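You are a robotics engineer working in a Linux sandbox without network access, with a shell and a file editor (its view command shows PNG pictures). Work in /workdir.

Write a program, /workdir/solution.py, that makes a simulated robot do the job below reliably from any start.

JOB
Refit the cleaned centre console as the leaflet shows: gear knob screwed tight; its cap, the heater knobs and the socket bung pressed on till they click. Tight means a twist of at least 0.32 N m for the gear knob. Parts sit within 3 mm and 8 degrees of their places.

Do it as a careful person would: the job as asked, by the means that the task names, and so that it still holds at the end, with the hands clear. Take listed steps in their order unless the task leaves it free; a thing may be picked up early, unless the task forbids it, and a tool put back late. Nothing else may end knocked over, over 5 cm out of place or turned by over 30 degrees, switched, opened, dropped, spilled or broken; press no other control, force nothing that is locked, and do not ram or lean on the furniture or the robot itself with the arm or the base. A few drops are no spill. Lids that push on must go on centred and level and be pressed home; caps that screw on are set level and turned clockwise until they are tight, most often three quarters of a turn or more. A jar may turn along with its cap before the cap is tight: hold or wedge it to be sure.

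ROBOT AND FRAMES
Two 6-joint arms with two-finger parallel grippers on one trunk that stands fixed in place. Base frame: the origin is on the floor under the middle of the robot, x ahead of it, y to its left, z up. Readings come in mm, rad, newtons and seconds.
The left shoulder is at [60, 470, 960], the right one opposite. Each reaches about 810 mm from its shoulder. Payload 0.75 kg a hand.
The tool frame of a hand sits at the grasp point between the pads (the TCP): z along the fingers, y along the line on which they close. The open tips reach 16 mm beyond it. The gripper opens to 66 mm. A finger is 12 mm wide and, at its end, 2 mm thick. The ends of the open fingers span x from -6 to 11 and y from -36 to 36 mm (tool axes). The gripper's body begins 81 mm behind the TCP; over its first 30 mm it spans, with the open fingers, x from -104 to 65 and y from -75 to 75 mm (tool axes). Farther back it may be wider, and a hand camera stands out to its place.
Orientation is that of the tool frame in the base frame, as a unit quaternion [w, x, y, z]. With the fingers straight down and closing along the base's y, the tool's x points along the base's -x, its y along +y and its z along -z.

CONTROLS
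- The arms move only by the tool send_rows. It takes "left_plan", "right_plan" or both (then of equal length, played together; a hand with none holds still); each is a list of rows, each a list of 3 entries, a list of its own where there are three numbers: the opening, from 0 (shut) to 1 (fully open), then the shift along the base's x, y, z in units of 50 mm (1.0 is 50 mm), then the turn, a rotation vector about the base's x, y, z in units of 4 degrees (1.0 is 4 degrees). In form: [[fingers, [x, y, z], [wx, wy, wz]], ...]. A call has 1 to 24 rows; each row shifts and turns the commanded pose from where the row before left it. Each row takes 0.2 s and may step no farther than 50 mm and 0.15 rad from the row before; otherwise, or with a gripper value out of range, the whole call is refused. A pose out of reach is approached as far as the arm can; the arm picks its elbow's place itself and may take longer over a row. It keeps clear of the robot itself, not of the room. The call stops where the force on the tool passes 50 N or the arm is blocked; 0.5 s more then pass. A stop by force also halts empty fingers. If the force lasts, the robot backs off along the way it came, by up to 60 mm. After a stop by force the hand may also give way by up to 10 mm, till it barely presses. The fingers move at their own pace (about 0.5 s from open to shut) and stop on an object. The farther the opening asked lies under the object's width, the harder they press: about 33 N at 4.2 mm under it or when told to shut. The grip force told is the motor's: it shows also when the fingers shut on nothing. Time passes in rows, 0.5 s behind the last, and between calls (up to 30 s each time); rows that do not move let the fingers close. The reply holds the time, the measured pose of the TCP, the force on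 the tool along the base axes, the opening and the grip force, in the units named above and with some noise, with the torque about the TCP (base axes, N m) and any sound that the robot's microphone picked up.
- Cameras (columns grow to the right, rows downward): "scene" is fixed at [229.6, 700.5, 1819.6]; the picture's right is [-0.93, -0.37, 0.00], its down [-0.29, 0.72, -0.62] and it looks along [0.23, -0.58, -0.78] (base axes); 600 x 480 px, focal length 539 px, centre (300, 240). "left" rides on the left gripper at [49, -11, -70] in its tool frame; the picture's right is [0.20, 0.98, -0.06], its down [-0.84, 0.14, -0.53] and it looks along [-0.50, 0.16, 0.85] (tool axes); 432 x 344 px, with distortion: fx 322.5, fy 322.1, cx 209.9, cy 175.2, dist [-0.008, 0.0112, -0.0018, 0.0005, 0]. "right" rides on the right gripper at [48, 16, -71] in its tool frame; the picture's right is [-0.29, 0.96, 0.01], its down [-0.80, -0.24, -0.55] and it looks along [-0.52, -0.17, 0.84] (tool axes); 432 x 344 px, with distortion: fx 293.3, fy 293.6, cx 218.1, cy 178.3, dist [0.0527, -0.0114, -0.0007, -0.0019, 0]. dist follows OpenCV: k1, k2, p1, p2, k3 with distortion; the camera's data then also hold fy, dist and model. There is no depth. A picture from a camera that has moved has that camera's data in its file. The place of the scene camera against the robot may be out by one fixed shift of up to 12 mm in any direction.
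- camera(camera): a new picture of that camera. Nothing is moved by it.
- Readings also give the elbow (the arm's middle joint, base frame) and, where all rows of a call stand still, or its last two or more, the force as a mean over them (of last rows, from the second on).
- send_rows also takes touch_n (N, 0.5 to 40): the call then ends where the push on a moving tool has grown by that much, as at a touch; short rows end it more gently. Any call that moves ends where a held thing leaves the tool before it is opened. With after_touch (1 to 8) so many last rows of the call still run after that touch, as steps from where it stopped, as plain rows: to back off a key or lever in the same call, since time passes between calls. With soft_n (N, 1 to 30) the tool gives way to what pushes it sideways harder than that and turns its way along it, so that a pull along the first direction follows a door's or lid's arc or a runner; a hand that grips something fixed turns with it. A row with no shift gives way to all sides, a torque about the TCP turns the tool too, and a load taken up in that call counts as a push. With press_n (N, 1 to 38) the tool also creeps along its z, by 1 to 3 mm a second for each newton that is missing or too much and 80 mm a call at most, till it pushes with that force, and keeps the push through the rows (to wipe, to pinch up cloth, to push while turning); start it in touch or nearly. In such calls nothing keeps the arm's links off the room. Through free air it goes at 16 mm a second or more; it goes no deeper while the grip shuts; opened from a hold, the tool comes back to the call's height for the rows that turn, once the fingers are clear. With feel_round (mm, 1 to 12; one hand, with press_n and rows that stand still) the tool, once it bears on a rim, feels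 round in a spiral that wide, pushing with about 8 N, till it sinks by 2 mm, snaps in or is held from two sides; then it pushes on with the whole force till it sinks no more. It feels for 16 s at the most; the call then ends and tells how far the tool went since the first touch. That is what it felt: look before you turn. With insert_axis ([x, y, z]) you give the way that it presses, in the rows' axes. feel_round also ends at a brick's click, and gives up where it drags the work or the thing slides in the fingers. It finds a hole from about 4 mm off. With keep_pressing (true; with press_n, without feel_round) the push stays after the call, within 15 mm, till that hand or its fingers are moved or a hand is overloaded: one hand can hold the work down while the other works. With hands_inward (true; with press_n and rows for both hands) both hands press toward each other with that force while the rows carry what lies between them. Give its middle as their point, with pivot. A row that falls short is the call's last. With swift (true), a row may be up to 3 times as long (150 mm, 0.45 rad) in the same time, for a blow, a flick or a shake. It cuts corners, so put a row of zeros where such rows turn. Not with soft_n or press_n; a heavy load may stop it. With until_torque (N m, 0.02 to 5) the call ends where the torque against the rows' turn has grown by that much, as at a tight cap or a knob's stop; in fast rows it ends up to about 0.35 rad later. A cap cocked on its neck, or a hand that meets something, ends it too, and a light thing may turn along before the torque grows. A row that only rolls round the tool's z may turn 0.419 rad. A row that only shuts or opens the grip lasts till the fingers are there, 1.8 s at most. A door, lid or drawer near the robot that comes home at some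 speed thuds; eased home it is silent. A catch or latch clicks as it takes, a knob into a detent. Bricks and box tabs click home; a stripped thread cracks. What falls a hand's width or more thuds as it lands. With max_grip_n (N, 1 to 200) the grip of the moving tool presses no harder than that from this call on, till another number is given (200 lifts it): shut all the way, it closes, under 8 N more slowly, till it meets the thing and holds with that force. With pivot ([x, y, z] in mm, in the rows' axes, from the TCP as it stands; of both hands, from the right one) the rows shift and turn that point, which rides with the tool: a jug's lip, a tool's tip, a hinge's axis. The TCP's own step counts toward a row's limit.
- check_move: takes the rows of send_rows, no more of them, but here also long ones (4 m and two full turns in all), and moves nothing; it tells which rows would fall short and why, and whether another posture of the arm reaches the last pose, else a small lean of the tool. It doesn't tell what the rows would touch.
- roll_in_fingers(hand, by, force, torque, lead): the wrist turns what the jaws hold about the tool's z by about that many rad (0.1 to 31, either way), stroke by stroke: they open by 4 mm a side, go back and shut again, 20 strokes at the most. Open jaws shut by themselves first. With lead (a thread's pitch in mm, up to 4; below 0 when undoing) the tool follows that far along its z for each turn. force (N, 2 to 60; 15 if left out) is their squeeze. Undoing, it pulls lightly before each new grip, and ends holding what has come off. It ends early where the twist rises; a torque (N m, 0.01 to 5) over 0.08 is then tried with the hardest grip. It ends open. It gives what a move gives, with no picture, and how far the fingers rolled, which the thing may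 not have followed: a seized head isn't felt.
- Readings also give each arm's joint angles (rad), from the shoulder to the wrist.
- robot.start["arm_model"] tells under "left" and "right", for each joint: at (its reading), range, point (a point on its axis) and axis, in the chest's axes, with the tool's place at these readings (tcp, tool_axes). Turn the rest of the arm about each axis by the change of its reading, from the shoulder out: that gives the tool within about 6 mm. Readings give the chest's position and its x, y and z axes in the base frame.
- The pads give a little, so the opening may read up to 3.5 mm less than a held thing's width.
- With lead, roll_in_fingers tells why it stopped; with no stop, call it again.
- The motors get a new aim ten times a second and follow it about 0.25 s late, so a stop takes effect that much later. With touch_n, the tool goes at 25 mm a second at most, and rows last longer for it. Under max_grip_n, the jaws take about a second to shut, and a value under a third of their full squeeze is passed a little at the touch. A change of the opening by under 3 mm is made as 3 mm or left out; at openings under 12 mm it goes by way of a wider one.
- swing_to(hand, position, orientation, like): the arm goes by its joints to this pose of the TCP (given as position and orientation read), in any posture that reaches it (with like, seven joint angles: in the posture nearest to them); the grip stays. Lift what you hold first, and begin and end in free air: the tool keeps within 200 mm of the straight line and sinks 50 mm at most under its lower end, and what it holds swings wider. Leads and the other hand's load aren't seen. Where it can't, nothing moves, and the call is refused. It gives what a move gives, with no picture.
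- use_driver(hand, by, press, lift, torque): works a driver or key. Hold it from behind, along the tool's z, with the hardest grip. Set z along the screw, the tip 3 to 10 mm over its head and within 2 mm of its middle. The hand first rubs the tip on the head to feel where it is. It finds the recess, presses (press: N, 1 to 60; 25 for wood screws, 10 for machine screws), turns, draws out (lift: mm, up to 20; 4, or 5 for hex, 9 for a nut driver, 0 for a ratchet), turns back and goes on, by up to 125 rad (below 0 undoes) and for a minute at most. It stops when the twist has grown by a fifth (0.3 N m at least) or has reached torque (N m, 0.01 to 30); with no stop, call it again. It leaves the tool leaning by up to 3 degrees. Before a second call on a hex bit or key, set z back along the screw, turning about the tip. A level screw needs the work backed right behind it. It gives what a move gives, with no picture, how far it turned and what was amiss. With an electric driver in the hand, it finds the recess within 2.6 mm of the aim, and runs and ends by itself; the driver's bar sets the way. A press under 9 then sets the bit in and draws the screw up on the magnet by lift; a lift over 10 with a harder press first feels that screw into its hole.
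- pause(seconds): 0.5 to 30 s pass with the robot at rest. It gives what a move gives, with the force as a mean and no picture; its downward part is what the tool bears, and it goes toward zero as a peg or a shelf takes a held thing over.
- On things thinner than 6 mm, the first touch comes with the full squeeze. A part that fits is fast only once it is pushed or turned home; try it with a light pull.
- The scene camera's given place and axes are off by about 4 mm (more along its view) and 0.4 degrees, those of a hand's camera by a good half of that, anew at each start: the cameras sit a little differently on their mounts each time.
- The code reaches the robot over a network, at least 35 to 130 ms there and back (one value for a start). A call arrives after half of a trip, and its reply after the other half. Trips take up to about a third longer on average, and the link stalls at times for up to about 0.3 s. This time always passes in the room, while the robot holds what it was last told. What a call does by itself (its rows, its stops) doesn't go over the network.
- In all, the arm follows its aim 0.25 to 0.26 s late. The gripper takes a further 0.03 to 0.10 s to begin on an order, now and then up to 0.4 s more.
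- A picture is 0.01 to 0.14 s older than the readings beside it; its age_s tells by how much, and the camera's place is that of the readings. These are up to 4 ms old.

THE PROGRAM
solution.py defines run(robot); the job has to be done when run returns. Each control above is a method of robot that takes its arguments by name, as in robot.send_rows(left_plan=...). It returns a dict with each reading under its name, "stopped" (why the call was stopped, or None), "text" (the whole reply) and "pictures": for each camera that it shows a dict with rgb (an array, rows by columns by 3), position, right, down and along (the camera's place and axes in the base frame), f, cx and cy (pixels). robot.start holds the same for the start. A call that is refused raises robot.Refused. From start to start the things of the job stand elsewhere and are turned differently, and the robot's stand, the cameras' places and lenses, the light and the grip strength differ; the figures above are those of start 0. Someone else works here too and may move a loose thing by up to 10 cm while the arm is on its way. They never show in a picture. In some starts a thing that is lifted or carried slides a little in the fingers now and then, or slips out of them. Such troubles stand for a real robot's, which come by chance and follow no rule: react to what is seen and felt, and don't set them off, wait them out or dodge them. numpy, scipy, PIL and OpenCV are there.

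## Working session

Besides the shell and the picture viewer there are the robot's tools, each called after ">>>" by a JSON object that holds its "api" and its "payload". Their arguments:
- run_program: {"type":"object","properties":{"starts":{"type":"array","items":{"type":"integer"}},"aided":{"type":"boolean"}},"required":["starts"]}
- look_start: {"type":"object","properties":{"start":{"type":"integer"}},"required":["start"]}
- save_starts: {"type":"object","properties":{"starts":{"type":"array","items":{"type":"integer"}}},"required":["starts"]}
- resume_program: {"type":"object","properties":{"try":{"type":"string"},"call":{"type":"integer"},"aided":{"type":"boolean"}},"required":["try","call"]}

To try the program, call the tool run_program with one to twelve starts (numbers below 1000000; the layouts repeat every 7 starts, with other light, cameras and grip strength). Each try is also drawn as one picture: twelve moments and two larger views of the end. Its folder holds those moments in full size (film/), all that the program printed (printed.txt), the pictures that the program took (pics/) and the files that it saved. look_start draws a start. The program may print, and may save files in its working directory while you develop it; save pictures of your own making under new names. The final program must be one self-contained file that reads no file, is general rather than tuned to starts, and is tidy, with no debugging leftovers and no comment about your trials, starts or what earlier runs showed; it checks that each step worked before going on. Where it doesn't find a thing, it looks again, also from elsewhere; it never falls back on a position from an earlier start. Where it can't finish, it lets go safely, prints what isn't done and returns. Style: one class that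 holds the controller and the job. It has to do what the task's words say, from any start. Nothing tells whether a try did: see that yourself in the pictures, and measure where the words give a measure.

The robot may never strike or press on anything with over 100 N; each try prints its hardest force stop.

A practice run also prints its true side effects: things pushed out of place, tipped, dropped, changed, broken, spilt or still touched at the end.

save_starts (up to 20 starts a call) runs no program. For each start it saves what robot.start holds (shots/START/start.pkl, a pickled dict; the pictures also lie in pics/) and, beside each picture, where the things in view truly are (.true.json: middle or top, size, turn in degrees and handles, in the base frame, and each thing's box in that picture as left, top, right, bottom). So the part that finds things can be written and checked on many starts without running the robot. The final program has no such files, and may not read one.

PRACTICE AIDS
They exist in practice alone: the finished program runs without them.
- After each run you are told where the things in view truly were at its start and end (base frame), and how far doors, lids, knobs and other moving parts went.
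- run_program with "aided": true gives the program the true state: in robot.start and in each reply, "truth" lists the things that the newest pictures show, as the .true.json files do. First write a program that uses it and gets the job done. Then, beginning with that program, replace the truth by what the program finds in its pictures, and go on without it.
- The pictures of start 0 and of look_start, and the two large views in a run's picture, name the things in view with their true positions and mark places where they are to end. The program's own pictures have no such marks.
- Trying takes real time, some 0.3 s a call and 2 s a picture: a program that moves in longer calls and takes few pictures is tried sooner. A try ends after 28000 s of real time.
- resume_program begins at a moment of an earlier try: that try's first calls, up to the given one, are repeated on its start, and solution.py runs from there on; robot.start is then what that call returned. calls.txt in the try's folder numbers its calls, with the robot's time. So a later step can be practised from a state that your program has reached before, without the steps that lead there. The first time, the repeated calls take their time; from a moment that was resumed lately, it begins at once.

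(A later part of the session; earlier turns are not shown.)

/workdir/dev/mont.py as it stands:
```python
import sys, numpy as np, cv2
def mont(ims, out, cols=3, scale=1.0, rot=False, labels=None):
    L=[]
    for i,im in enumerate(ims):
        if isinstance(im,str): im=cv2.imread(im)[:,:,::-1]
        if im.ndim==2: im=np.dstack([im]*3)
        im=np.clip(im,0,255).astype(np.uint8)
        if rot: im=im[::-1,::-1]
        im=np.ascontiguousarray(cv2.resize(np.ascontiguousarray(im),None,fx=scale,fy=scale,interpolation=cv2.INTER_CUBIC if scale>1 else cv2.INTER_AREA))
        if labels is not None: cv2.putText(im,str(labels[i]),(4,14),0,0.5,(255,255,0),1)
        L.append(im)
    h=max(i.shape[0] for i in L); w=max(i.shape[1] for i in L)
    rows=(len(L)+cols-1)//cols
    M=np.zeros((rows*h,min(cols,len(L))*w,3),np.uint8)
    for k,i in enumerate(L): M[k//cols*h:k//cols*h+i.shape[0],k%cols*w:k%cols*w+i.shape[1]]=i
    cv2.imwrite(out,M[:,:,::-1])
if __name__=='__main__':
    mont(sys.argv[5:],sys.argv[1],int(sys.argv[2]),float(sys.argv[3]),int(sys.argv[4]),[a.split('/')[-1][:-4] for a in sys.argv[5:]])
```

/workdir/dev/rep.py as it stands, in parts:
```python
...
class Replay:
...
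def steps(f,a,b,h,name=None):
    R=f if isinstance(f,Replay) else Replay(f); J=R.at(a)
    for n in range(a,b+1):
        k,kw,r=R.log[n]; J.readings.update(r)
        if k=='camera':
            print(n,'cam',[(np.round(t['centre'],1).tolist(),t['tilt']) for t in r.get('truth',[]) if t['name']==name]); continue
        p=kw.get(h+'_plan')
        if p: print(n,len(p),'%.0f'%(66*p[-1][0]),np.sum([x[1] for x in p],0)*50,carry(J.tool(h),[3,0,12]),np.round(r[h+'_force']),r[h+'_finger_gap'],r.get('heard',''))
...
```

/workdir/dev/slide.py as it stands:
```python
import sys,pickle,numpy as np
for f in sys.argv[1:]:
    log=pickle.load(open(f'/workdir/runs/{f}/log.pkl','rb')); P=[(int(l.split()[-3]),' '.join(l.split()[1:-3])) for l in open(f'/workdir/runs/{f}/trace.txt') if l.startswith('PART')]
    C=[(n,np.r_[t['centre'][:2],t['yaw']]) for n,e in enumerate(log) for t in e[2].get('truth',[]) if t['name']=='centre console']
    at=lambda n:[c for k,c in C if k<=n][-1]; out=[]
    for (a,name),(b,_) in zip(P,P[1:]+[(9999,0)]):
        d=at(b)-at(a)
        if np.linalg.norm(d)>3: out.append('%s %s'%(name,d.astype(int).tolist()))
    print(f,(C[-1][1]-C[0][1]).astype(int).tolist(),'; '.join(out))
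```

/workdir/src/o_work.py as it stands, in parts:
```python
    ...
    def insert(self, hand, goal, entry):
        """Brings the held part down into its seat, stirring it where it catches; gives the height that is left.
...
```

>>> {"api": "run_program", "payload": {"starts": [39,40,41,42,43,44,45,46,47,48,49,50], "aided": true}}

```text
start 39: the program ran to its end; ended at 1522 s after 1194 calls; force stops 0; side effects: none; picture: runs/031_start39/film.png
truly, at the start (base frame, mm): centre console middle [521.0, -13.0, 800.0], turned -101.0 degrees; red switch middle [483.0, 301.0, 755.0], turned -80.0 degrees; blue switch middle [365.0, 231.0, 755.0], turned -118.0 degrees; green switch middle [384.0, 312.0, 755.0], turned -123.0 degrees; orange switch middle [415.0, 217.0, 755.0], turned -96.0 degrees; white switch middle [503.0, 344.0, 755.0], turned -81.0 degrees; yellow switch middle [414.0, 414.0, 755.0], turned -79.0 degrees; cup liner middle [493.0, -314.0, 766.0], turned -74.0 degrees; cup liner middle [506.0, -438.0, 766.0], turned -46.0 degrees; coin holder middle [619.0, -435.0, 756.0], turned -90.0 degrees; gear gaiter middle [587.0, -311.0, 769.0], turned -81.0 degrees; gaiter collar middle [647.0, 392.0, 747.0], turned -94.0 degrees; gear knob middle [686.0, -283.0, 765.0], turned -115.0 degrees; knob cap middle [675.0, -363.0, 750.0], turned -101.0 degrees; heater knob middle [678.0, 161.0, 752.0], turned -48.0 degrees; heater knob middle [586.0, 262.0, 752.0], turned -66.0 degrees
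truly, at the end (base frame, mm): centre console middle [528.0, -10.0, 800.0], turned -101.0 degrees; red switch middle [509.0, 104.0, 785.0], turned -101.0 degrees; blue switch middle [548.0, 96.0, 785.0], turned -101.0 degrees; green switch middle [588.0, 89.0, 785.0], turned -101.0 degrees; orange switch middle [481.0, -42.0, 785.0], turned -101.0 degrees; white switch middle [520.0, -50.0, 785.0], turned -101.0 degrees; yellow switch middle [560.0, -58.0, 785.0], turned -101.0 degrees; cup liner middle [473.0, -103.0, 775.0], turned -59.0 degrees; cup liner middle [546.0, -117.0, 774.0], turned -17.0 degrees; coin holder middle [496.0, -172.0, 784.0], turned -101.0 degrees; gear gaiter middle [535.0, 24.0, 806.0], turned -101.0 degrees; gaiter collar middle [534.0, 23.0, 837.0], turned -79.0 degrees; gear knob middle [535.0, 23.0, 864.0], turned 76.0 degrees; knob cap middle [535.0, 23.0, 889.0], turned -116.0 degrees; heater knob middle [607.0, 140.0, 796.0], turned -93.0 degrees; socket bung middle [559.0, 149.0, 785.0], turned -3.0 degrees
real 1849s

start 40: the program ran to its end; ended at 1527 s after 1171 calls; force stops 4, the hardest at 50 N; side effects: none; picture: runs/031_start40/film.png
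truly, at the start (base frame, mm): centre console middle [497.0, -20.0, 805.0], turned -91.0 degrees; red switch middle [423.0, 317.0, 761.0], turned -93.0 degrees; blue switch middle [360.0, 195.0, 761.0], turned -85.0 degrees; green switch middle [377.0, 373.0, 761.0], turned -73.0 degrees; orange switch middle [449.0, 256.0, 761.0], turned -83.0 degrees; white switch middle [461.0, 412.0, 761.0], turned -102.0 degrees; yellow switch middle [384.0, 453.0, 761.0], turned -110.0 degrees; cup liner middle [435.0, -297.0, 771.0], turned -97.0 degrees; cup liner middle [437.0, -403.0, 771.0], turned -79.0 degrees; coin holder middle [589.0, -416.0, 762.0], turned -103.0 degrees; gear gaiter middle [558.0, -323.0, 774.0], turned -76.0 degrees; gaiter collar middle [619.0, 451.0, 753.0], turned -57.0 degrees; gear knob middle [665.0, -291.0, 770.0], turned -88.0 degrees; knob cap middle [733.0, -366.0, 755.0], turned -99.0 degrees; heater knob middle [541.0, 326.0, 758.0], turned -88.0 degrees; heater knob middle [541.0, 407.0, 758.0], turned -66.0 degrees
truly, at the end (base frame, mm): centre console middle [475.0, -65.0, 805.0], turned -74.0 degrees; red switch middle [406.0, 28.0, 791.0], turned -74.0 degrees; blue switch middle [445.0, 39.0, 791.0], turned -74.0 degrees; green switch middle [484.0, 51.0, 791.0], turned -74.0 degrees; orange switch middle [446.0, -115.0, 791.0], turned -74.0 degrees; white switch middle [485.0, -105.0, 791.0], turned -74.0 degrees; yellow switch middle [524.0, -93.0, 791.0], turned -75.0 degrees; cup liner middle [466.0, -173.0, 780.0], turned -65.0 degrees; cup liner middle [537.0, -153.0, 780.0], turned -18.0 degrees; coin holder middle [519.0, -225.0, 790.0], turned -74.0 degrees; gear gaiter middle [465.0, -32.0, 812.0], turned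 -74.0 degrees; gaiter collar middle [465.0, -32.0, 843.0], turned -132.0 degrees; gear knob middle [465.0, -32.0, 870.0], turned -90.0 degrees; knob cap middle [465.0, -32.0, 895.0], turned -66.0 degrees; heater knob middle [477.0, 105.0, 802.0], turned -87.0 degrees; heater knob middle [384.0, 79.0, 802.0], turned -90.0 degrees
real 1882s

start 41: the program ran to its end; ended at 1665 s after 1228 calls; force stops 0; side effects: none; picture: runs/031_start41/film.png
truly, at the start (base frame, mm): centre console middle [533.0, -30.0, 785.0], turned -69.0 degrees; red switch middle [468.0, 206.0, 742.0], turned -73.0 degrees; blue switch middle [380.0, 196.0, 742.0], turned -72.0 degrees; green switch middle [403.0, 279.0, 742.0], turned -90.0 degrees; orange switch middle [320.0, 217.0, 742.0], turned -73.0 degrees; white switch middle [280.0, 336.0, 742.0], turned -113.0 degrees; yellow switch middle [332.0, 343.0, 742.0], turned -44.0 degrees; cup liner middle [410.0, -238.0, 753.0], turned -56.0 degrees; cup liner middle [479.0, -333.0, 753.0], turned -49.0 degrees; coin holder middle [572.0, -411.0, 743.0], turned -46.0 degrees; gear gaiter middle [572.0, -288.0, 755.0], turned -58.0 degrees; gaiter collar middle [668.0, 382.0, 735.0], turned -70.0 degrees; gear knob middle [675.0, -252.0, 752.0], turned -99.0 degrees; knob cap middle [744.0, -391.0, 737.0], turned -107.0 degrees; heater knob middle [523.0, 309.0, 740.0], turned -83.0 degrees; heater knob middle [570.0, 346.0, 740.0], turned -102.0 degrees
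truly, at the end (base frame, mm): centre console middle [556.0, -25.0, 785.0], turned -70.0 degrees; red switch middle [483.0, 60.0, 771.0], turned -70.0 degrees; blue switch middle [520.0, 74.0, 771.0], turned -70.0 degrees; green switch middle [557.0, 87.0, 771.0], turned -70.0 degrees; orange switch middle [533.0, -75.0, 771.0], turned -70.0 degrees; white switch middle [570.0, -61.0, 771.0], turned -70.0 degrees; yellow switch middle [607.0, -48.0, 771.0], turned -70.0 degrees; cup liner middle [623.0, -105.0, 762.0], turned -133.0 degrees; cup liner middle [556.0, -129.0, 761.0], turned -35.0 degrees; coin holder middle [611.0, -173.0, 770.0], turned -70.0 degrees; gear gaiter middle [545.0, 6.0, 792.0], turned -70.0 degrees; gaiter collar middle [545.0, 6.0, 822.0], turned -56.0 degrees; gear knob middle [545.0, 6.0, 848.0], turned 72.0 degrees; knob cap middle [545.0, 6.0, 871.0], turned -64.0 degrees; heater knob middle [459.0, 106.0, 782.0], turned -99.0 degrees; heater knob middle [546.0, 138.0, 782.0], turned -117.0 degrees
real 1933s

start 42: the program ran to its end; ended at 1553 s after 1221 calls; force stops 0; side effects: none; picture: runs/031_start42/film.png
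truly, at the start (base frame, mm): centre console middle [547.0, -70.0, 805.0], turned -80.0 degrees; red switch middle [545.0, 271.0, 755.0], turned -105.0 degrees; blue switch middle [446.0, 196.0, 755.0], turned -82.0 degrees; yellow switch middle [451.0, 373.0, 755.0], turned -102.0 degrees; orange switch middle [515.0, 212.0, 755.0], turned -132.0 degrees; green switch middle [519.0, 332.0, 755.0], turned -91.0 degrees; white switch middle [487.0, 259.0, 755.0], turned -85.0 degrees; cup liner middle [488.0, -359.0, 767.0], turned -78.0 degrees; cup liner middle [411.0, -478.0, 767.0], turned -82.0 degrees; coin holder middle [538.0, -497.0, 757.0], turned -74.0 degrees; gear gaiter middle [605.0, -371.0, 771.0], turned -100.0 degrees; gaiter collar middle [746.0, 319.0, 747.0], turned -89.0 degrees; gear knob middle [731.0, -341.0, 766.0], turned -93.0 degrees; knob cap middle [705.0, -502.0, 749.0], turned -100.0 degrees; heater knob middle [642.0, 216.0, 752.0], turned -97.0 degrees; heater knob middle [620.0, 314.0, 752.0], turned -83.0 degrees
truly, at the end (base frame, mm): centre console middle [553.0, -72.0, 805.0], turned -81.0 degrees; red switch middle [490.0, 39.0, 789.0], turned -81.0 degrees; blue switch middle [534.0, 47.0, 789.0], turned -81.0 degrees; yellow switch middle [579.0, 54.0, 789.0], turned -81.0 degrees; orange switch middle [516.0, -124.0, 789.0], turned -81.0 degrees; green switch middle [561.0, -117.0, 789.0], turned -81.0 degrees; white switch middle [604.0, -110.0, 789.0], turned -81.0 degrees; cup liner middle [612.0, -178.0, 777.0], turned 11.0 degrees; cup liner middle [531.0, -191.0, 777.0], turned -52.0 degrees; coin holder middle [583.0, -252.0, 788.0], turned -81.0 degrees; gear gaiter middle [547.0, -35.0, 813.0], turned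 -81.0 degrees; gaiter collar middle [547.0, -36.0, 847.0], turned -119.0 degrees; gear knob middle [547.0, -35.0, 877.0], turned -177.0 degrees; knob cap middle [547.0, -35.0, 904.0], turned -41.0 degrees; heater knob middle [578.0, 115.0, 801.0], turned -112.0 degrees; heater knob middle [471.0, 98.0, 801.0], turned -114.0 degrees
real 1791s

start 43: the program ran to its end; ended at 1413 s after 1025 calls; force stops 0; side effects: none; picture: runs/031_start43/film.png
truly, at the start (base frame, mm): centre console middle [504.0, -127.0, 789.0], turned -76.0 degrees; red switch middle [351.0, 226.0, 743.0], turned -100.0 degrees; blue switch middle [277.0, 12.0, 743.0], turned -88.0 degrees; yellow switch middle [360.0, 342.0, 743.0], turned -91.0 degrees; orange switch middle [253.0, 59.0, 743.0], turned -126.0 degrees; green switch middle [316.0, 84.0, 743.0], turned -124.0 degrees; white switch middle [307.0, 281.0, 743.0], turned -97.0 degrees; cup liner middle [373.0, -375.0, 754.0], turned -84.0 degrees; cup liner middle [423.0, -473.0, 754.0], turned -51.0 degrees; coin holder middle [608.0, -530.0, 744.0], turned -64.0 degrees; gear gaiter middle [548.0, -406.0, 757.0], turned -70.0 degrees; gaiter collar middle [599.0, 325.0, 735.0], turned -51.0 degrees; gear knob middle [723.0, -258.0, 753.0], turned -103.0 degrees; knob cap middle [722.0, -393.0, 738.0], turned -93.0 degrees; heater knob middle [429.0, 133.0, 740.0], turned -87.0 degrees; heater knob middle [446.0, 207.0, 740.0], turned -114.0 degrees
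truly, at the end (base frame, mm): centre console middle [504.0, -127.0, 789.0], turned -76.0 degrees; red switch middle [439.0, -30.0, 774.0], turned -76.0 degrees; blue switch middle [479.0, -20.0, 774.0], turned -76.0 degrees; yellow switch middle [518.0, -10.0, 774.0], turned -77.0 degrees; orange switch middle [474.0, -177.0, 774.0], turned -76.0 degrees; green switch middle [514.0, -167.0, 774.0], turned -76.0 degrees; white switch middle [554.0, -157.0, 774.0], turned -76.0 degrees; cup liner middle [493.0, -236.0, 763.0], turned -70.0 degrees; cup liner middle [565.0, -218.0, 763.0], turned -21.0 degrees; coin holder middle [545.0, -289.0, 773.0], turned -76.0 degrees; gear gaiter middle [497.0, -93.0, 795.0], turned -76.0 degrees; gaiter collar middle [496.0, -94.0, 827.0], turned -6.0 degrees; gear knob middle [496.0, -94.0, 854.0], turned 42.0 degrees; knob cap middle [496.0, -94.0, 879.0], turned -63.0 degrees; heater knob middle [417.0, 22.0, 785.0], turned -87.0 degrees; heater knob middle [513.0, 45.0, 785.0], turned -174.0 degrees
real 1666s

start 44: the program ran to its end; ended at 1259 s after 891 calls; force stops 0; side effects: none; picture: runs/031_start44/film.png
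truly, at the start (base frame, mm): centre console middle [584.0, -61.0, 803.0], turned -88.0 degrees; red switch middle [415.0, 225.0, 755.0], turned -100.0 degrees; blue switch middle [364.0, 31.0, 755.0], turned -50.0 degrees; white switch middle [478.0, 332.0, 755.0], turned -52.0 degrees; orange switch middle [317.0, 90.0, 755.0], turned -109.0 degrees; yellow switch middle [420.0, 319.0, 755.0], turned -87.0 degrees; green switch middle [309.0, 242.0, 755.0], turned -79.0 degrees; cup liner middle [477.0, -387.0, 766.0], turned -85.0 degrees; cup liner middle [543.0, -533.0, 766.0], turned -80.0 degrees; coin holder middle [662.0, -495.0, 756.0], turned -74.0 degrees; gear gaiter middle [602.0, -405.0, 769.0], turned -73.0 degrees; gaiter collar middle [681.0, 296.0, 746.0], turned -103.0 degrees; gear knob middle [743.0, -304.0, 765.0], turned -68.0 degrees; knob cap middle [673.0, -346.0, 749.0], turned -90.0 degrees; heater knob middle [557.0, 239.0, 751.0], turned -44.0 degrees; heater knob middle [475.0, 240.0, 751.0], turned -80.0 degrees
truly, at the end (base frame, mm): centre console middle [585.0, -61.0, 803.0], turned -88.0 degrees; red switch middle [536.0, 56.0, 787.0], turned -88.0 degrees; blue switch middle [581.0, 57.0, 787.0], turned -88.0 degrees; white switch middle [625.0, 59.0, 787.0], turned -88.0 degrees; orange switch middle [543.0, -107.0, 787.0], turned -88.0 degrees; yellow switch middle [587.0, -105.0, 787.0], turned -88.0 degrees; green switch middle [631.0, -103.0, 787.0], turned -88.0 degrees; cup liner middle [629.0, -170.0, 776.0], turned 5.0 degrees; cup liner middle [548.0, -174.0, 776.0], turned -35.0 degrees; coin holder middle [593.0, -239.0, 786.0], turned -88.0 degrees; gear gaiter middle [584.0, -23.0, 811.0], turned -88.0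 degrees; gaiter collar middle [584.0, -24.0, 844.0], turned -89.0 degrees; gear knob middle [769.0, -224.0, 762.0], turned 131.0 degrees; knob cap middle [673.0, -346.0, 749.0], turned -90.0 degrees; heater knob middle [525.0, 115.0, 799.0], turned -60.0 degrees; heater knob middle [631.0, 119.0, 799.0], turned 10.0 degrees
Stopped because the gear knob was not found. Not fitted: gear knob, knob cap.
real 1091s

start 45: the program ran to its end; ended at 1759 s after 1272 calls; force stops 0; side effects: none; picture: runs/031_start45/film.png
truly, at the start (base frame, mm): centre console middle [522.0, -181.0, 791.0], turned -97.0 degrees; red switch middle [495.0, 214.0, 748.0], turned -105.0 degrees; blue switch middle [420.0, 96.0, 748.0], turned -105.0 degrees; green switch middle [418.0, 150.0, 748.0], turned -90.0 degrees; orange switch middle [513.0, 100.0, 748.0], turned -92.0 degrees; white switch middle [617.0, 313.0, 748.0], turned -129.0 degrees; cup liner middle [369.0, -329.0, 758.0], turned -71.0 degrees; cup liner middle [361.0, -419.0, 758.0], turned -81.0 degrees; coin holder middle [512.0, -556.0, 749.0], turned -101.0 degrees; gear gaiter middle [470.0, -457.0, 761.0], turned -87.0 degrees; gaiter collar middle [740.0, 256.0, 740.0], turned -99.0 degrees; gear knob middle [625.0, -442.0, 757.0], turned -112.0 degrees; knob cap middle [726.0, -423.0, 742.0], turned -79.0 degrees; heater knob middle [550.0, 194.0, 745.0], turned -93.0 degrees; heater knob middle [550.0, 248.0, 745.0], turned -77.0 degrees; socket bung middle [690.0, 195.0, 750.0], turned -98.0 degrees
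truly, at the end (base frame, mm): centre console middle [511.0, -181.0, 791.0], turned -96.0 degrees; red switch middle [482.0, -71.0, 777.0], turned -96.0 degrees; green switch middle [561.0, -80.0, 777.0], turned -96.0 degrees; yellow switch middle [507.0, -220.0, 777.0], turned -96.0 degrees; cup liner middle [464.0, -275.0, 767.0], turned -69.0 degrees; cup liner middle [536.0, -283.0, 767.0], turned -65.0 degrees; coin holder middle [495.0, -342.0, 776.0], turned -96.0 degrees; gear gaiter middle [514.0, -147.0, 798.0], turned -96.0 degrees; gaiter collar middle [514.0, -147.0, 828.0], turned -99.0 degrees; gear knob middle [514.0, -148.0, 855.0], turned 155.0 degrees; knob cap middle [514.0, -148.0, 878.0], turned -48.0 degrees; heater knob middle [574.0, -27.0, 788.0], turned 178.0 degrees; heater knob middle [480.0, -18.0, 788.0], turned -165.0 degrees; socket bung middle [527.0, -22.0, 777.0], turned -127.0 degrees
real 1894s

start 46: the program ran to its end; ended at 1705 s after 1259 calls; force stops 0; side effects: none; picture: runs/031_start46/film.png
truly, at the start (base frame, mm): centre console middle [521.0, -13.0, 800.0], turned -101.0 degrees; red switch middle [483.0, 301.0, 755.0], turned -80.0 degrees; blue switch middle [365.0, 231.0, 755.0], turned -118.0 degrees; green switch middle [384.0, 312.0, 755.0], turned -123.0 degrees; orange switch middle [415.0, 217.0, 755.0], turned -96.0 degrees; white switch middle [503.0, 344.0, 755.0], turned -81.0 degrees; yellow switch middle [414.0, 414.0, 755.0], turned -79.0 degrees; cup liner middle [493.0, -314.0, 766.0], turned -74.0 degrees; cup liner middle [506.0, -438.0, 766.0], turned -46.0 degrees; coin holder middle [619.0, -435.0, 756.0], turned -90.0 degrees; gear gaiter middle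 [587.0, -311.0, 769.0], turned -81.0 degrees; gaiter collar middle [647.0, 392.0, 747.0], turned -94.0 degrees; gear knob middle [686.0, -283.0, 765.0], turned -115.0 degrees; knob cap middle [675.0, -363.0, 750.0], turned -101.0 degrees; heater knob middle [678.0, 161.0, 752.0], turned -48.0 degrees; heater knob middle [586.0, 262.0, 752.0], turned -66.0 degrees
truly, at the end (base frame, mm): centre console middle [524.0, -13.0, 800.0], turned -101.0 degrees; red switch middle [505.0, 101.0, 785.0], turned -101.0 degrees; blue switch middle [545.0, 93.0, 785.0], turned -101.0 degrees; green switch middle [584.0, 86.0, 785.0], turned -101.0 degrees; orange switch middle [477.0, -46.0, 785.0], turned -101.0 degrees; white switch middle [517.0, -53.0, 785.0], turned -101.0 degrees; yellow switch middle [557.0, -60.0, 785.0], turned -101.0 degrees; cup liner middle [469.0, -105.0, 775.0], turned -59.0 degrees; cup liner middle [541.0, -119.0, 774.0], turned -17.0 degrees; coin holder middle [494.0, -175.0, 784.0], turned -101.0 degrees; gear gaiter middle [531.0, 20.0, 806.0], turned -101.0 degrees; gaiter collar middle [531.0, 20.0, 837.0], turned -79.0 degrees; gear knob middle [530.0, 20.0, 864.0], turned 75.0 degrees; knob cap middle [530.0, 20.0, 889.0], turned -114.0 degrees; heater knob middle [602.0, 138.0, 796.0], turned -88.0 degrees; heater knob middle [507.0, 156.0, 796.0], turned -81.0 degrees
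real 2099s

start 47: the program ran to its end; ended at 1563 s after 1189 calls; force stops 0; side effects: none; picture: runs/031_start47/film.png
truly, at the start (base frame, mm): centre console middle [497.0, -20.0, 805.0], turned -91.0 degrees; red switch middle [423.0, 317.0, 761.0], turned -93.0 degrees; blue switch middle [360.0, 195.0, 761.0], turned -85.0 degrees; green switch middle [377.0, 373.0, 761.0], turned -73.0 degrees; orange switch middle [449.0, 256.0, 761.0], turned -83.0 degrees; white switch middle [461.0, 412.0, 761.0], turned -102.0 degrees; yellow switch middle [384.0, 453.0, 761.0], turned -110.0 degrees; cup liner middle [435.0, -297.0, 771.0], turned -97.0 degrees; cup liner middle [437.0, -403.0, 771.0], turned -79.0 degrees; coin holder middle [589.0, -416.0, 762.0], turned -103.0 degrees; gear gaiter middle [558.0, -323.0, 774.0], turned -76.0 degrees; gaiter collar middle [618.0, 451.0, 753.0], turned -57.0 degrees; gear knob middle [665.0, -291.0, 770.0], turned -88.0 degrees; knob cap middle [733.0, -366.0, 755.0], turned -99.0 degrees; heater knob middle [541.0, 326.0, 758.0], turned -88.0 degrees; heater knob middle [541.0, 407.0, 758.0], turned -66.0 degrees
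truly, at the end (base frame, mm): centre console middle [499.0, -22.0, 805.0], turned -91.0 degrees; red switch middle [461.0, 87.0, 791.0], turned -91.0 degrees; green switch middle [542.0, 86.0, 791.0], turned -91.0 degrees; orange switch middle [458.0, -62.0, 791.0], turned -91.0 degrees; white switch middle [499.0, -62.0, 791.0], turned -91.0 degrees; yellow switch middle [539.0, -63.0, 791.0], turned -91.0 degrees; cup liner middle [460.0, -123.0, 780.0], turned -82.0 degrees; cup liner middle [534.0, -125.0, 780.0], turned -50.0 degrees; coin holder middle [497.0, -186.0, 790.0], turned -91.0 degrees; gear gaiter middle [500.0, 13.0, 812.0], turned -91.0 degrees; gaiter collar middle [500.0, 12.0, 843.0], turned -148.0 degrees; gear knob middle [500.0, 12.0, 870.0], turned -107.0 degrees; knob cap middle [500.0, 12.0, 895.0], turned -53.0 degrees; heater knob middle [551.0, 140.0, 802.0], turned -104.0 degrees; heater knob middle [454.0, 142.0, 802.0], turned -96.0 degrees
real 1762s

start 48: the program ran to its end; ended at 1476 s after 1171 calls; force stops 0; side effects: none; picture: runs/031_start48/film.png
truly, at the start (base frame, mm): centre console middle [533.0, -30.0, 785.0], turned -69.0 degrees; red switch middle [468.0, 206.0, 742.0], turned -73.0 degrees; blue switch middle [380.0, 196.0, 742.0], turned -72.0 degrees; green switch middle [403.0, 279.0, 742.0], turned -90.0 degrees; orange switch middle [320.0, 217.0, 742.0], turned -73.0 degrees; white switch middle [280.0, 336.0, 742.0], turned -113.0 degrees; yellow switch middle [332.0, 343.0, 742.0], turned -44.0 degrees; cup liner middle [410.0, -238.0, 753.0], turned -56.0 degrees; cup liner middle [479.0, -333.0, 753.0], turned -49.0 degrees; coin holder middle [572.0, -411.0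, 743.0], turned -46.0 degrees; gear gaiter middle [572.0, -288.0, 755.0], turned -58.0 degrees; gaiter collar middle [668.0, 382.0, 735.0], turned -70.0 degrees; gear knob middle [675.0, -252.0, 752.0], turned -99.0 degrees; knob cap middle [744.0, -391.0, 737.0], turned -107.0 degrees; heater knob middle [523.0, 309.0, 740.0], turned -83.0 degrees; heater knob middle [570.0, 346.0, 740.0], turned -102.0 degrees
truly, at the end (base frame, mm): centre console middle [534.0, -30.0, 785.0], turned -69.0 degrees; green switch middle [533.0, 81.0, 771.0], turned -69.0 degrees; orange switch middle [511.0, -81.0, 771.0], turned -69.0 degrees; white switch middle [548.0, -67.0, 771.0], turned -69.0 degrees; yellow switch middle [584.0, -53.0, 771.0], turned -69.0 degrees; cup liner middle [602.0, -109.0, 761.0], turned -137.0 degrees; cup liner middle [536.0, -134.0, 761.0], turned -35.0 degrees; coin holder middle [592.0, -179.0, 770.0], turned -69.0 degrees; gear gaiter middle [522.0, 0.0, 792.0], turned -69.0 degrees; gaiter collar middle [522.0, 0.0, 822.0], turned -71.0 degrees; gear knob middle [522.0, 0.0, 848.0], turned 68.0 degrees; knob cap middle [522.0, 0.0, 871.0], turned -63.0 degrees
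real 1722s

start 49: the program ran to its end; ended at 1570 s after 1203 calls; force stops 0; side effects: none; picture: runs/031_start49/film.png
truly, at the start (base frame, mm): centre console middle [547.0, -69.0, 805.0], turned -80.0 degrees; red switch middle [545.0, 271.0, 755.0], turned -105.0 degrees; blue switch middle [446.0, 196.0, 755.0], turned -82.0 degrees; yellow switch middle [451.0, 373.0, 755.0], turned -102.0 degrees; orange switch middle [515.0, 212.0, 755.0], turned -132.0 degrees; green switch middle [519.0, 332.0, 755.0], turned -91.0 degrees; white switch middle [487.0, 259.0, 755.0], turned -85.0 degrees; cup liner middle [488.0, -359.0, 767.0], turned -78.0 degrees; cup liner middle [411.0, -478.0, 767.0], turned -82.0 degrees; coin holder middle [539.0, -497.0, 757.0], turned -74.0 degrees; gear gaiter middle [605.0, -371.0, 771.0], turned -100.0 degrees; gaiter collar middle [746.0, 319.0, 747.0], turned -89.0 degrees; gear knob middle [731.0, -341.0, 766.0], turned -93.0 degrees; knob cap middle [705.0, -502.0, 749.0], turned -100.0 degrees; heater knob middle [642.0, 216.0, 752.0], turned -97.0 degrees; heater knob middle [620.0, 314.0, 752.0], turned -83.0 degrees
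truly, at the end (base frame, mm): centre console middle [548.0, -69.0, 805.0], turned -80.0 degrees; red switch middle [483.0, 42.0, 789.0], turned -80.0 degrees; blue switch middle [528.0, 49.0, 789.0], turned -80.0 degrees; yellow switch middle [573.0, 57.0, 789.0], turned -80.0 degrees; orange switch middle [511.0, -121.0, 789.0], turned -80.0 degrees; green switch middle [556.0, -113.0, 789.0], turned -80.0 degrees; white switch middle [600.0, -106.0, 789.0], turned -80.0 degrees; cup liner middle [608.0, -173.0, 777.0], turned 12.0 degrees; cup liner middle [527.0, -187.0, 777.0], turned -52.0 degrees; coin holder middle [580.0, -250.0, 788.0], turned -80.0 degrees; gear gaiter middle [542.0, -31.0, 813.0], turned -80.0 degrees; gaiter collar middle [542.0, -32.0, 847.0], turned -118.0 degrees; gear knob middle [541.0, -32.0, 877.0], turned -177.0 degrees; knob cap middle [541.0, -32.0, 904.0], turned -40.0 degrees; heater knob middle [464.0, 100.0, 801.0], turned -128.0 degrees; heater knob middle [570.0, 118.0, 801.0], turned -99.0 degrees
real 1836s

start 50: the program ran to its end; ended at 1374 s after 1030 calls; force stops 0; side effects: none; picture: runs/031_start50/film.png
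truly, at the start (base frame, mm): centre console middle [504.0, -127.0, 789.0], turned -76.0 degrees; red switch middle [351.0, 226.0, 743.0], turned -100.0 degrees; blue switch middle [277.0, 12.0, 743.0], turned -88.0 degrees; yellow switch middle [360.0, 342.0, 743.0], turned -91.0 degrees; orange switch middle [253.0, 59.0, 743.0], turned -126.0 degrees; green switch middle [316.0, 84.0, 743.0], turned -124.0 degrees; white switch middle [307.0, 281.0, 743.0], turned -97.0 degrees; cup liner middle [373.0, -375.0, 754.0], turned -84.0 degrees; cup liner middle [423.0, -473.0, 754.0], turned -51.0 degrees; coin holder middle [608.0, -531.0, 744.0], turned -64.0 degrees; gear gaiter middle [548.0, -406.0, 757.0], turned -70.0 degrees; gaiter collar middle [599.0, 325.0, 735.0], turned -51.0 degrees; gear knob middle [723.0, -258.0, 753.0], turned -103.0 degrees; knob cap middle [722.0, -393.0, 738.0], turned -93.0 degrees; heater knob middle [429.0, 133.0, 740.0], turned -87.0 degrees; heater knob middle [446.0, 207.0, 740.0], turned -114.0 degrees
truly, at the end (base frame, mm): centre console middle [517.0, -128.0, 789.0], turned -81.0 degrees; red switch middle [458.0, -26.0, 774.0], turned -81.0 degrees; blue switch middle [499.0, -19.0, 774.0], turned -81.0 degrees; yellow switch middle [540.0, -13.0, 774.0], turned -81.0 degrees; orange switch middle [482.0, -175.0, 774.0], turned -81.0 degrees; green switch middle [523.0, -169.0, 774.0], turned -81.0 degrees; white switch middle [564.0, -162.0, 774.0], turned -81.0 degrees; cup liner middle [496.0, -236.0, 763.0], turned -88.0 degrees; cup liner middle [569.0, -224.0, 763.0], turned -26.0 degrees; coin holder middle [542.0, -293.0, 773.0], turned -81.0 degrees; gear gaiter middle [511.0, -94.0, 795.0], turned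 -81.0 degrees; gaiter collar middle [511.0, -94.0, 827.0], turned -9.0 degrees; gear knob middle [511.0, -94.0, 854.0], turned 33.0 degrees; knob cap middle [511.0, -94.0, 879.0], turned -67.0 degrees; heater knob middle [540.0, 43.0, 785.0], turned -152.0 degrees; heater knob middle [442.0, 27.0, 785.0], turned -132.0 degrees
real 1590s
```

```bash
cd /workdir && python dev/sm.py $(cd runs; ls -d 031_*) | cut -c1-330; python dev/slide.py $(cd runs; ls -d 031_*)
```

```text
== 031_start39
white switch 253: L0/0.3(rest) m89 h93 h93 s-0 R24/2.2 m96 h97 h92 s16 h93 s0 i-0.0(100)
socket bung 367: L50/5.3(rest) m85 h68~6 h67 s-0 L8/1.0 m90 h86 h92 s11 snap P25 i-0.0(95)
heater knob 448: L32/5.9 m74 h71~2 h91 s2 snap P28 c3 i0.7(95)
cup liner 535: R8/2.0 m87 h90 h86 s29 s27 s20 s10 s3 s1 i0.3(94)
coin holder 642: R4/1.0 m84 h93~2 h96 s2 P42 c5 i0.2(98)
gear knob 766: R36/2.5 m88 h85 h77 s-1 screw791 .................................. i-0.3(86)
knob cap 1147: R36/5.3 m83 h91~4 h83 s1 snap P32 i0.3(96)
== 031_start40
green switch 88: L12/2.3 m32!91 SEARCH91 L16/2.6 m87 h94 h88 s13 s1 i0.7(94)
blue switch 126: L4/1.4 m87 h98 h86~9 s15 h82~9/t9 c6 s12 s1 i0.2(96)
white switch 274: L0/0.3(rest) m89 h97 h97 s2 R12/1.4 m95 h97 h96 s-0 c4 i0.7(100)
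orange switch 346: L0/0.3(rest) m92 h99 h99 s2 R4/1.1 m99 h99 h98~3 s0 i0.1(99)
socket bung 414: L16/1.4 m88 h90 h92 s14 snap s-0 P14 i-0.1(96)
heater knob 502: L0/0.7 m92 h96 h94 s1 P40 i0.5(92) s5 snap P29 i-0.3(92)
coin holder 671: R0/1.0 m98 h96 h98 c! creep!697 s-0 i0.3(100)
gear knob 781: R28/1.5 m92 h90 h20!800 putback800 <805 1 (right): F 50 N (the readings are from after the sto None> creep!805 s105 R28/1.4 m77 h83 h88~5/t4 c! <837 6 (right): F 50 N (the readings are from after the sto None> <838 4 (right): F 50 N (the readings are from after the sto None> c! <839 5 (right): F 50 N (the readings
knob cap 1083: R28/3.3 m86 h54~4 h76/t4 s8 h88~12/t13 s5 s2 P40 i1.3(88) s5 snap P28 i0.6(91)
== 031_start41
green switch 123: L16/1.9 m90 h99 h78 s0 c5 i-0.1(90)
blue switch 160: L16/2.2 m21!162 SEARCH162 L16/2.2 m95 h97 h92 s0 c3 i0.3(95)
socket bung 447: L12/1.2 m91 h90 h85 s4 snap P13 c4 i-0.2(96)
heater knob 490: L8/0.9 m94 h96 h96 s14 h96 s10 s1 snap P22 i0.4(95)
cup liner 584: R24/3.2 m88 h84 h79 s31 P38 i0.9(75)
collar 767: L32/4.1 m94 h94 h82 s-0 i0.7(68)
gear knob 808: R28/1.6 m84 h84 h92 s-1 screw835 ................................ c2 i-0.3(76)
knob cap 1187: R32/4.2 m95 h84~3 h82 s2 snap P24 i0.7(90)
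== 031_start42
blue switch 112: L20/2.2 m88 h99 h92 s16 h98 s13 s-0 i0.3(88)
red switch 158: L12/1.7 m97 h02!169 L12/1.7 m19!175 SEARCH175 L16/1.6 m98 h96 h93 s-0 c4 i0.5(98)
white switch 216: L0/0.3(rest) m85 h95 h96 s1 R24/2.1 m93 h95 h92 s17 h89 s1 i0.3(100)
collar 763: L40/4.9 m81 h73 h69 s-0 i0.6(60)
gear knob 801: R32/1.9 m87 h79 h80 s0 screw829 ............................. i0.1(92)
== 031_start43
white switch 177: L0/0.4(rest) m89 h94 h95 s0 R8/1.2 m96 h97 h81~2 creep!240 s20 h90~4 creep!252 s1 i0.8(100)
gear knob 671: R40/3.4 m86 h71 h80 s4 s-0 screw702 ..................... i-0.1(85)
== 031_start44
blue switch 101: L32/3.3 m35!103 SEARCH103 L36/5.6 m95 h96 h88 s1 i1.0(94)
green switch 177: L0/0.3(rest) m80 h99 h98 s-1 R32/3.1 m82 h97~2 h85 s1 i0.9(96)
heater knob 436: L8/0.9 m95 h95~2 h88 s1 snap P25 i0.4(95)
collar 648: L44/5.9 m85 h85~3 h83 s18 h81 s-0 i-0.1(75)
gear knob 700: R36/2.9 m76 h69 <715 5 (right): the held thing left the tool; the commanded None> c! iinf(00)@723/t74 SEARCH723
== 031_start45
collar 861: L40/5.9(rest) m89 h80~3 h79 s0 R8/2.1 m95 h86 h85 s25 s10 s1 i0.3(73)
gear knob 940: R8/0.3 m88 h82 h73 s-1 screw964 .................... i0.1(78)
knob cap 1239: R28/3.3 m95 h91 h88 s5 snap s0 P12 i0.6(94)
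== 031_start46
yellow switch 204: L0/0.2(rest) m91 h96 h99 s-0 R28/2.5 m95 h94 h96 s15 s13 s2 P37 i0.7(98)
white switch 292: L0/0.3(rest) m86 h97 h96 s1 R24/2.2 m93 h98 h89~6 s-0 i0.2(100)
socket bung 405: L50/5.3(rest) m87 h76~4 h77 s-0 L8/1.0 m91 h93 h92 s11 s9 s5 P38 i2.4(95) s6 snap P44 i-0.0(97)
heater knob 521: L32/6.1 m79 h90~2 h90 s12 s2 snap P20 i0.8(94)
cup liner 593: R8/2.0 m76 h86~3 h75 s32 s27 P36 i-0.0(91)
coin holder 704: R4/1.0 m86 h94 h98 c! creep!728 s-0 i0.3(94)
gear knob 810: R36/2.3 m84 h84 h79 s-1 screw835 ................................ c2 i0.0(72)
knob cap 1185: R32/5.0 m71 h88~4 h85 s4 P40 i1.0(92) s6 snap P13 i0.4(94)
== 031_start47
blue switch 113: L4/1.4 m91 h28!127 L4/1.4 m37!133 SEARCH133 L4/1.3 m87 h99 h91 s10 h91 s2 P44 i0.3(98)
yellow switch 232: L0/0.3(rest) m93 h99 h99 s1 R20/1.9 m89 h99 h90~2 s14 s3 P40 c3 i0.7(99)
orange switch 392: L0/0.3(rest) m89 h99 h99 s1 R4/1.1 m87 h99 h76 s13 h89 s15 h77 s0 i0.6(99)
socket bung 501: L16/1.4 m87 h89~3 h90 s5 snap P19 i-0.1(95)
heater knob 539: L8/0.9 m94 h96 h96 snap s0 P12 i-0.0(96)
gear knob 839: R28/1.5 m89 h90 h87 s4 s-2 screw868 .................... i0.5(90)
knob cap 1144: R28/3.4 m90 h85~3 h78 s4 snap P24 i0.5(91)
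== 031_start48
blue switch 127: L12/2.0 m89 h99 h91 creep!147 s-0 i0.2(93)
cup liner 554: R20/3.1 m93 h91~3 h88 s30 P40 i-0.0(93)
coin holder 659: R8/1.4 m97 h96 h83~2 s1 i0.9(96)
collar 742: L28/3.5 m90 h94 h91 s22 s0 i0.6(69)
gear knob 778: R28/1.5 m91 h86 h91 s-0 screw811 ........................... i0.2(93)
== 031_start49
yellow switch 85: L32/3.2 m15!89 SEARCH89 L32/3.2 m97 h98 h95 s14 s1 i0.3(99)
green switch 275: L0/0.3(rest) m84 h94 h99 s-0 R16/1.4 m92 h94 h85 s16 h87 s12 s0 i0.4(93)
socket bung 446: L40/3.3(rest) m91 h79 h56 s-0 L8/0.9 m90 h85 h90 s15 s5 snap P19 i-0.4(95)
heater knob 564: L16/1.5 m94 h95~2 h84 s11 s5 snap P17 i0.1(96)
gear knob 794: R32/1.9 m87 h78 h78 s0 screw819 ............................. i-0.2(87)
knob cap 1170: R28/3.1 m95 h81 h82 s5 snap s1 P12 i0.4(97)
== 031_start50
yellow switch 72: L28/3.2 m16!75 SEARCH75 L28/2.9 m95 h99 h90 s12 s1 i0.3(99)
white switch 179: L0/0.4(rest) m89 h98 h97 s-0 R8/1.2 m91 h99~2 h87 s13 s1 i0.6(100)
socket bung 317: L8/1.0 m87 h86 h87 s9 s5 snap P25 c4 i-0.2(95)
cup liner 496: R0/1.3 m93 h93 h69 s0 i0.1(94)
collar 601: L40/5.2 m82 h78 h86~4 s27 h76/t4 s25 s1 i0.9(77)
gear knob 656: R40/3.5 m87 h69 h76 s-1 screw683 ....................... i-0.2(84)
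031_start39 [7, 3, 0] coin holder [2, 3, 0]
031_start40 [-22, -45, 17] blue switch [3, -1, -1]; white switch [3, 2, 0]; gear knob [-32, -46, 17]
031_start41 [23, 5, -1] blue switch [3, -3, 0]; yellow switch [3, 1, 0]; socket bung [2, -3, 0]; gear knob [10, 11, -1]
031_start42 [6, -2, -1] red switch [3, -3, -1]
031_start43 [0, 0, 0] 
031_start44 [1, 0, 0] 
031_start45 [-11, 0, 1] gear knob [-13, 0, 1]
031_start46 [3, 0, 0] 
031_start47 [2, -2, 0] gear knob [-4, -2, 0]
031_start48 [1, 0, 0] 
031_start49 [1, 0, 0] 
031_start50 [13, -1, -5] gear knob [2, 3, -5]; knob cap [3, 2, 0]
```

```bash
cd /workdir && awk '/PART gear/,/turn/' runs/031_start40/trace.txt | cut -c1-190; awk '/PART gear/,/cand/' runs/031_start44/trace.txt | cut -c1-190; cat > tmp/t.py <<'E'
import sys; sys.path.insert(0,'dev')
from rep import *
R=Replay('031_start40'); steps(R,795,815,'right','gear knob'); Q=Replay('031_start44'); steps(Q,708,723,'right','gear knob')
ims=[(R,n) for n in range(795,845) if R.log[n][0]=='camera'][:8]+[(Q,n) for n in range(700,730) if Q.log[n][0]=='camera'][1:5]
mont([r.log[n][2]['pictures']['right']['rgb'] for r,n in ims],'tmp/m.png',4,1.1,True,[n for r,n in ims])
E
python tmp/t.py
```

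```text
PART gear knob 781 clock 1012.1
  route 781 right lean 28 cost 1.5 entry 4.1 [504.9   9.3 859.3] 0.1s
    measure 784 True [-1.9 -3.6 -1.8 -0.1  0.1  0. ] 0.92 0.92 0.92 seen 1.00 TRUE-est [-0.8 -1.9  1.5] tilt 0
    creep 794 True 9 -0.7 [ 0.   0.2 -0. ]
    hold 797 True [ 0.5 -0.1  0.1  0.1  0.3  0. ] 0.88 0.90 0.90 seen 0.80 gap 41.1/41.7 TRUE-est [-0.5 -2.   2.4] tilt 1
    hold 800 False [-0.  0.  0.  0. -0.  0.] 0.19 0.13 0.16 0.19 0.12 0.20 seen 0.63 gap 41.1/41.7 TRUE-est [  0.5   0.  -20.3] tilt 2
NOTE putback800
      ! 805  1 (right hand): F 50 N (the readings are from after the sto None
    creep 805 False 3 102.1 [3.4 6.  0. ]
    sink 807 2 left 104.6 [3.5 5.8] [6. 3. 4.]
    insert 807 left 104.6
  route 818 right lean 28 cost 1.4 entry 4.1 [504.9   9.3 859.3] 0.1s
    measure 820 True [ 1.4  4.8  1.2 -0.   0.   0. ] 0.77 0.40 0.77 seen 1.00 TRUE-est [-158.9  302.4    3. ] tilt 0
    creep 828 True 7 0.4 [ 0.6 -0.3  0.3]
    hold 831 True [-0.7  0.1  0.7  1.9 -1.2 -0. ] 0.60 0.83 0.74 seen 0.80 gap 41.1/41.7 TRUE-est [-151.4  304.9    1.5] tilt 0
    hold 834 True [-0.3 -0.1 -0.1  0.7 -4.8 -0. ] 0.55 0.88 0.35 seen 0.79 gap 40.7/41.7 TRUE-est [-4.   0.3  0.5] tilt 4
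    console 834 False [0. 0. 0.] sup 0.35 n 120 
      ! 837  6 (right hand): F 50 N (the readings are from after the sto None
      ! 838  4 (right hand): F 50 N (the readings are from after the sto None
    console 838 False [0. 0. 0.] sup 0.38 n 113 
      ! 839  5 (right hand): F 50 N (the readings are from after the sto None
    console 842 True [-34.1  32.7  -0. ] sup 0.76 n 216 SLID
    creep 843 True 0 -10.2 [-3.1  2.9  0. ]
    sink 843 0 left -3.6 [-3.1  2.9] [ 27.  30. -13.]
    insert 843 left -3.6
  screw 843
    turn 848 -71 [ 1.7 -4.1 63.8] [-17. -23.  -9.] [9, 11, 11, 14, 5] 40.0
PART gear knob 700 clock 911.7
  route 700 right lean 36 cost 2.9 entry 4.4 [579.  -26.5 861.7] 0.1s
    measure 704 True [-1.7 -0.5  0.9 -0.1  0.   0. ] 0.76 0.13 0.76 seen 1.00 TRUE-est [0.4 0.3 0.5] tilt 0
    creep 711 True 6 1.2 [-0.2  0.2 -0.1]
    hold 714 True [ 0.   0.1  0.4 -0.   0.2 -0. ] 0.67 0.69 0.69 seen 0.79 gap 45.0/45.5 TRUE-est [0.7 0.4 0.6] tilt 1
      ! 715  5 (right hand): the held thing left the tool; the commanded None
    console 719 False [0. 0. 0.] sup 0.00 n 0 
    console 723 True [-0.1 -0.1 -0. ] sup 0.84 n 670 
    inspect 723 inf [0. 0. 0.] lean 0 0.00 0.00 0.00 0.00 seen 0.00 TRUE-est [ 185.  -200.2 -112.2] tilt 74
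  SEARCH 723 [579.1 -26.5 850.5]
    cand 1 gear knob 3109 0.27 0.26
795 3 0 [0. 0. 0.] [ 666.42 -297.29  767.99] [-15.  -6.   4.] 41.1 
796 2 0 [ 3.54  1.89 37.71] [ 666.78 -296.84  784.98] [ 1.  1. -6.] 41.1 
797 cam [([666.0, -291.0, 788.0], 1)]
798 19 0 [-169.93  311.2   105.75] [509.32  11.83 905.36] [5. 6. 3.] 41.1 
799 1 0 [  0.21  -0.32 -11.23] [508.79  12.54 900.72] [2. 2. 3.] 41.1 
800 cam [([508.0, 15.0, 881.0], 2)]
801 1 0 [ 0.25 -0.    1.41] [508.36  12.41 898.34] [-7. -9. -1.] 41.1 
802 19 0 [ 160.76 -313.68 -117.48] [ 693.19 -277.32  885.24] [-12.  -1.  45.] 41.8 
803 1 0 [-21.54 -10.54 -15.19] [ 686.08 -281.    881.  ] [-5.  1. 38.] 41.4 
804 1 0 [-16.26  -8.49 -10.55] [ 670.09 -289.88  871.74] [-23.  -5.  39.] 41.8 
805 1 0 [-3.58 -3.79 -6.4 ] [ 668.38 -290.6   872.81] [-7. -2.  2.] 41.1 
806 1 0 [-1.73 -2.94 -4.14] [ 668.39 -290.63  872.93] [-5. -2.  1.] 41.1 
807 1 0 [-1.76 -2.89 -4.09] [ 668.4  -290.68  872.82] [6. 3. 4.] 41.1 
808 1 0 [0. 0. 2.] [ 667.89 -291.04  873.05] [-8. -4. -1.] 41.1 
809 1 0 [0. 0. 2.] [ 667.89 -291.04  873.05] [ 2.  1. -1.] 41.1 
810 1 0 [0. 0. 2.] [ 667.66 -291.16  873.03] [-1.  0. -1.] 41.1 
811 1 0 [0. 0. 2.] [ 666.91 -291.44  873.04] [-4. -1. -2.] 41.1 
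812 1 0 [0. 0. 2.] [ 666.4  -291.59  873.07] [-2. -1. -3.] 41.1 
813 1 0 [0. 0. 2.] [ 664.91 -292.12  873.07] [-9. -3. -4.] 41.1 
814 1 0 [0. 0. 2.] [ 664.68 -292.14  873.06] [-5. -2. -5.] 41.1 
815 1 0 [0. 0. 2.] [ 663.29 -292.45  873.15] [-10.  -4.  -6.] 41.1 
708 1 60 [ 3.18  0.92 -5.03] [ 733.49 -307.56  776.31] [-18.  -4.   3.] 59.8 
709 1 60 [ 3.57  0.62 -4.79] [ 736.97 -306.99  771.61] [-18.  -5.   3.] 59.8 
710 1 60 [ 3.31  0.79 -4.7 ] [ 740.14 -306.09  766.39] [-19.  -5.   3.] 59.8 
711 1 60 [ 1.48  0.19 -1.52] [ 741.73 -305.72  764.69] [-20.  -5.   4.] 59.8 
712 3 0 [0. 0. 0.] [ 742.23 -304.73  764.78] [-14.  -4.   2.] 45.0 
713 2 0 [ 0.86  1.58 33.64] [ 738.22 -306.03  772.09] [ 6.  0. -8.] 45.0 
714 cam [([739.0, -304.0, 773.0], 1)]
715 19 0 [-164.54  281.54  118.1 ] [ 740.64 -305.1   913.12] [14.  3.  2.] 0.0 
716 3 60 [0. 0. 0.] [ 739.51 -305.92  912.15] [-8. -2. -2.] 58.9 
717 5 60 [-21.52  -8.26  60.62] [ 721.58 -310.05  965.01] [23.  6.  2.] 58.9 
718 6 66 [-14.86  -3.67  -9.64] [ 705.03 -314.46  955.64] [ 9.  3. -1.] 65.9 
719 cam [([769.0, -224.0, 762.0], 74)]
720 14 66 [-177.52  237.66  -74.51] [524.76 -89.07 899.85] [-15. -13.  -2.] 65.9 
721 cam [([769.0, -224.0, 762.0], 74)]
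722 14 66 [ 176.22 -237.15   87.22] [ 705.41 -313.17  969.53] [16.  5.  2.] 65.9 
723 2 66 [  0.51  -1.48 -13.48] [ 705.46 -315.08  956.07] [20.  6.  1.] 65.9 
```

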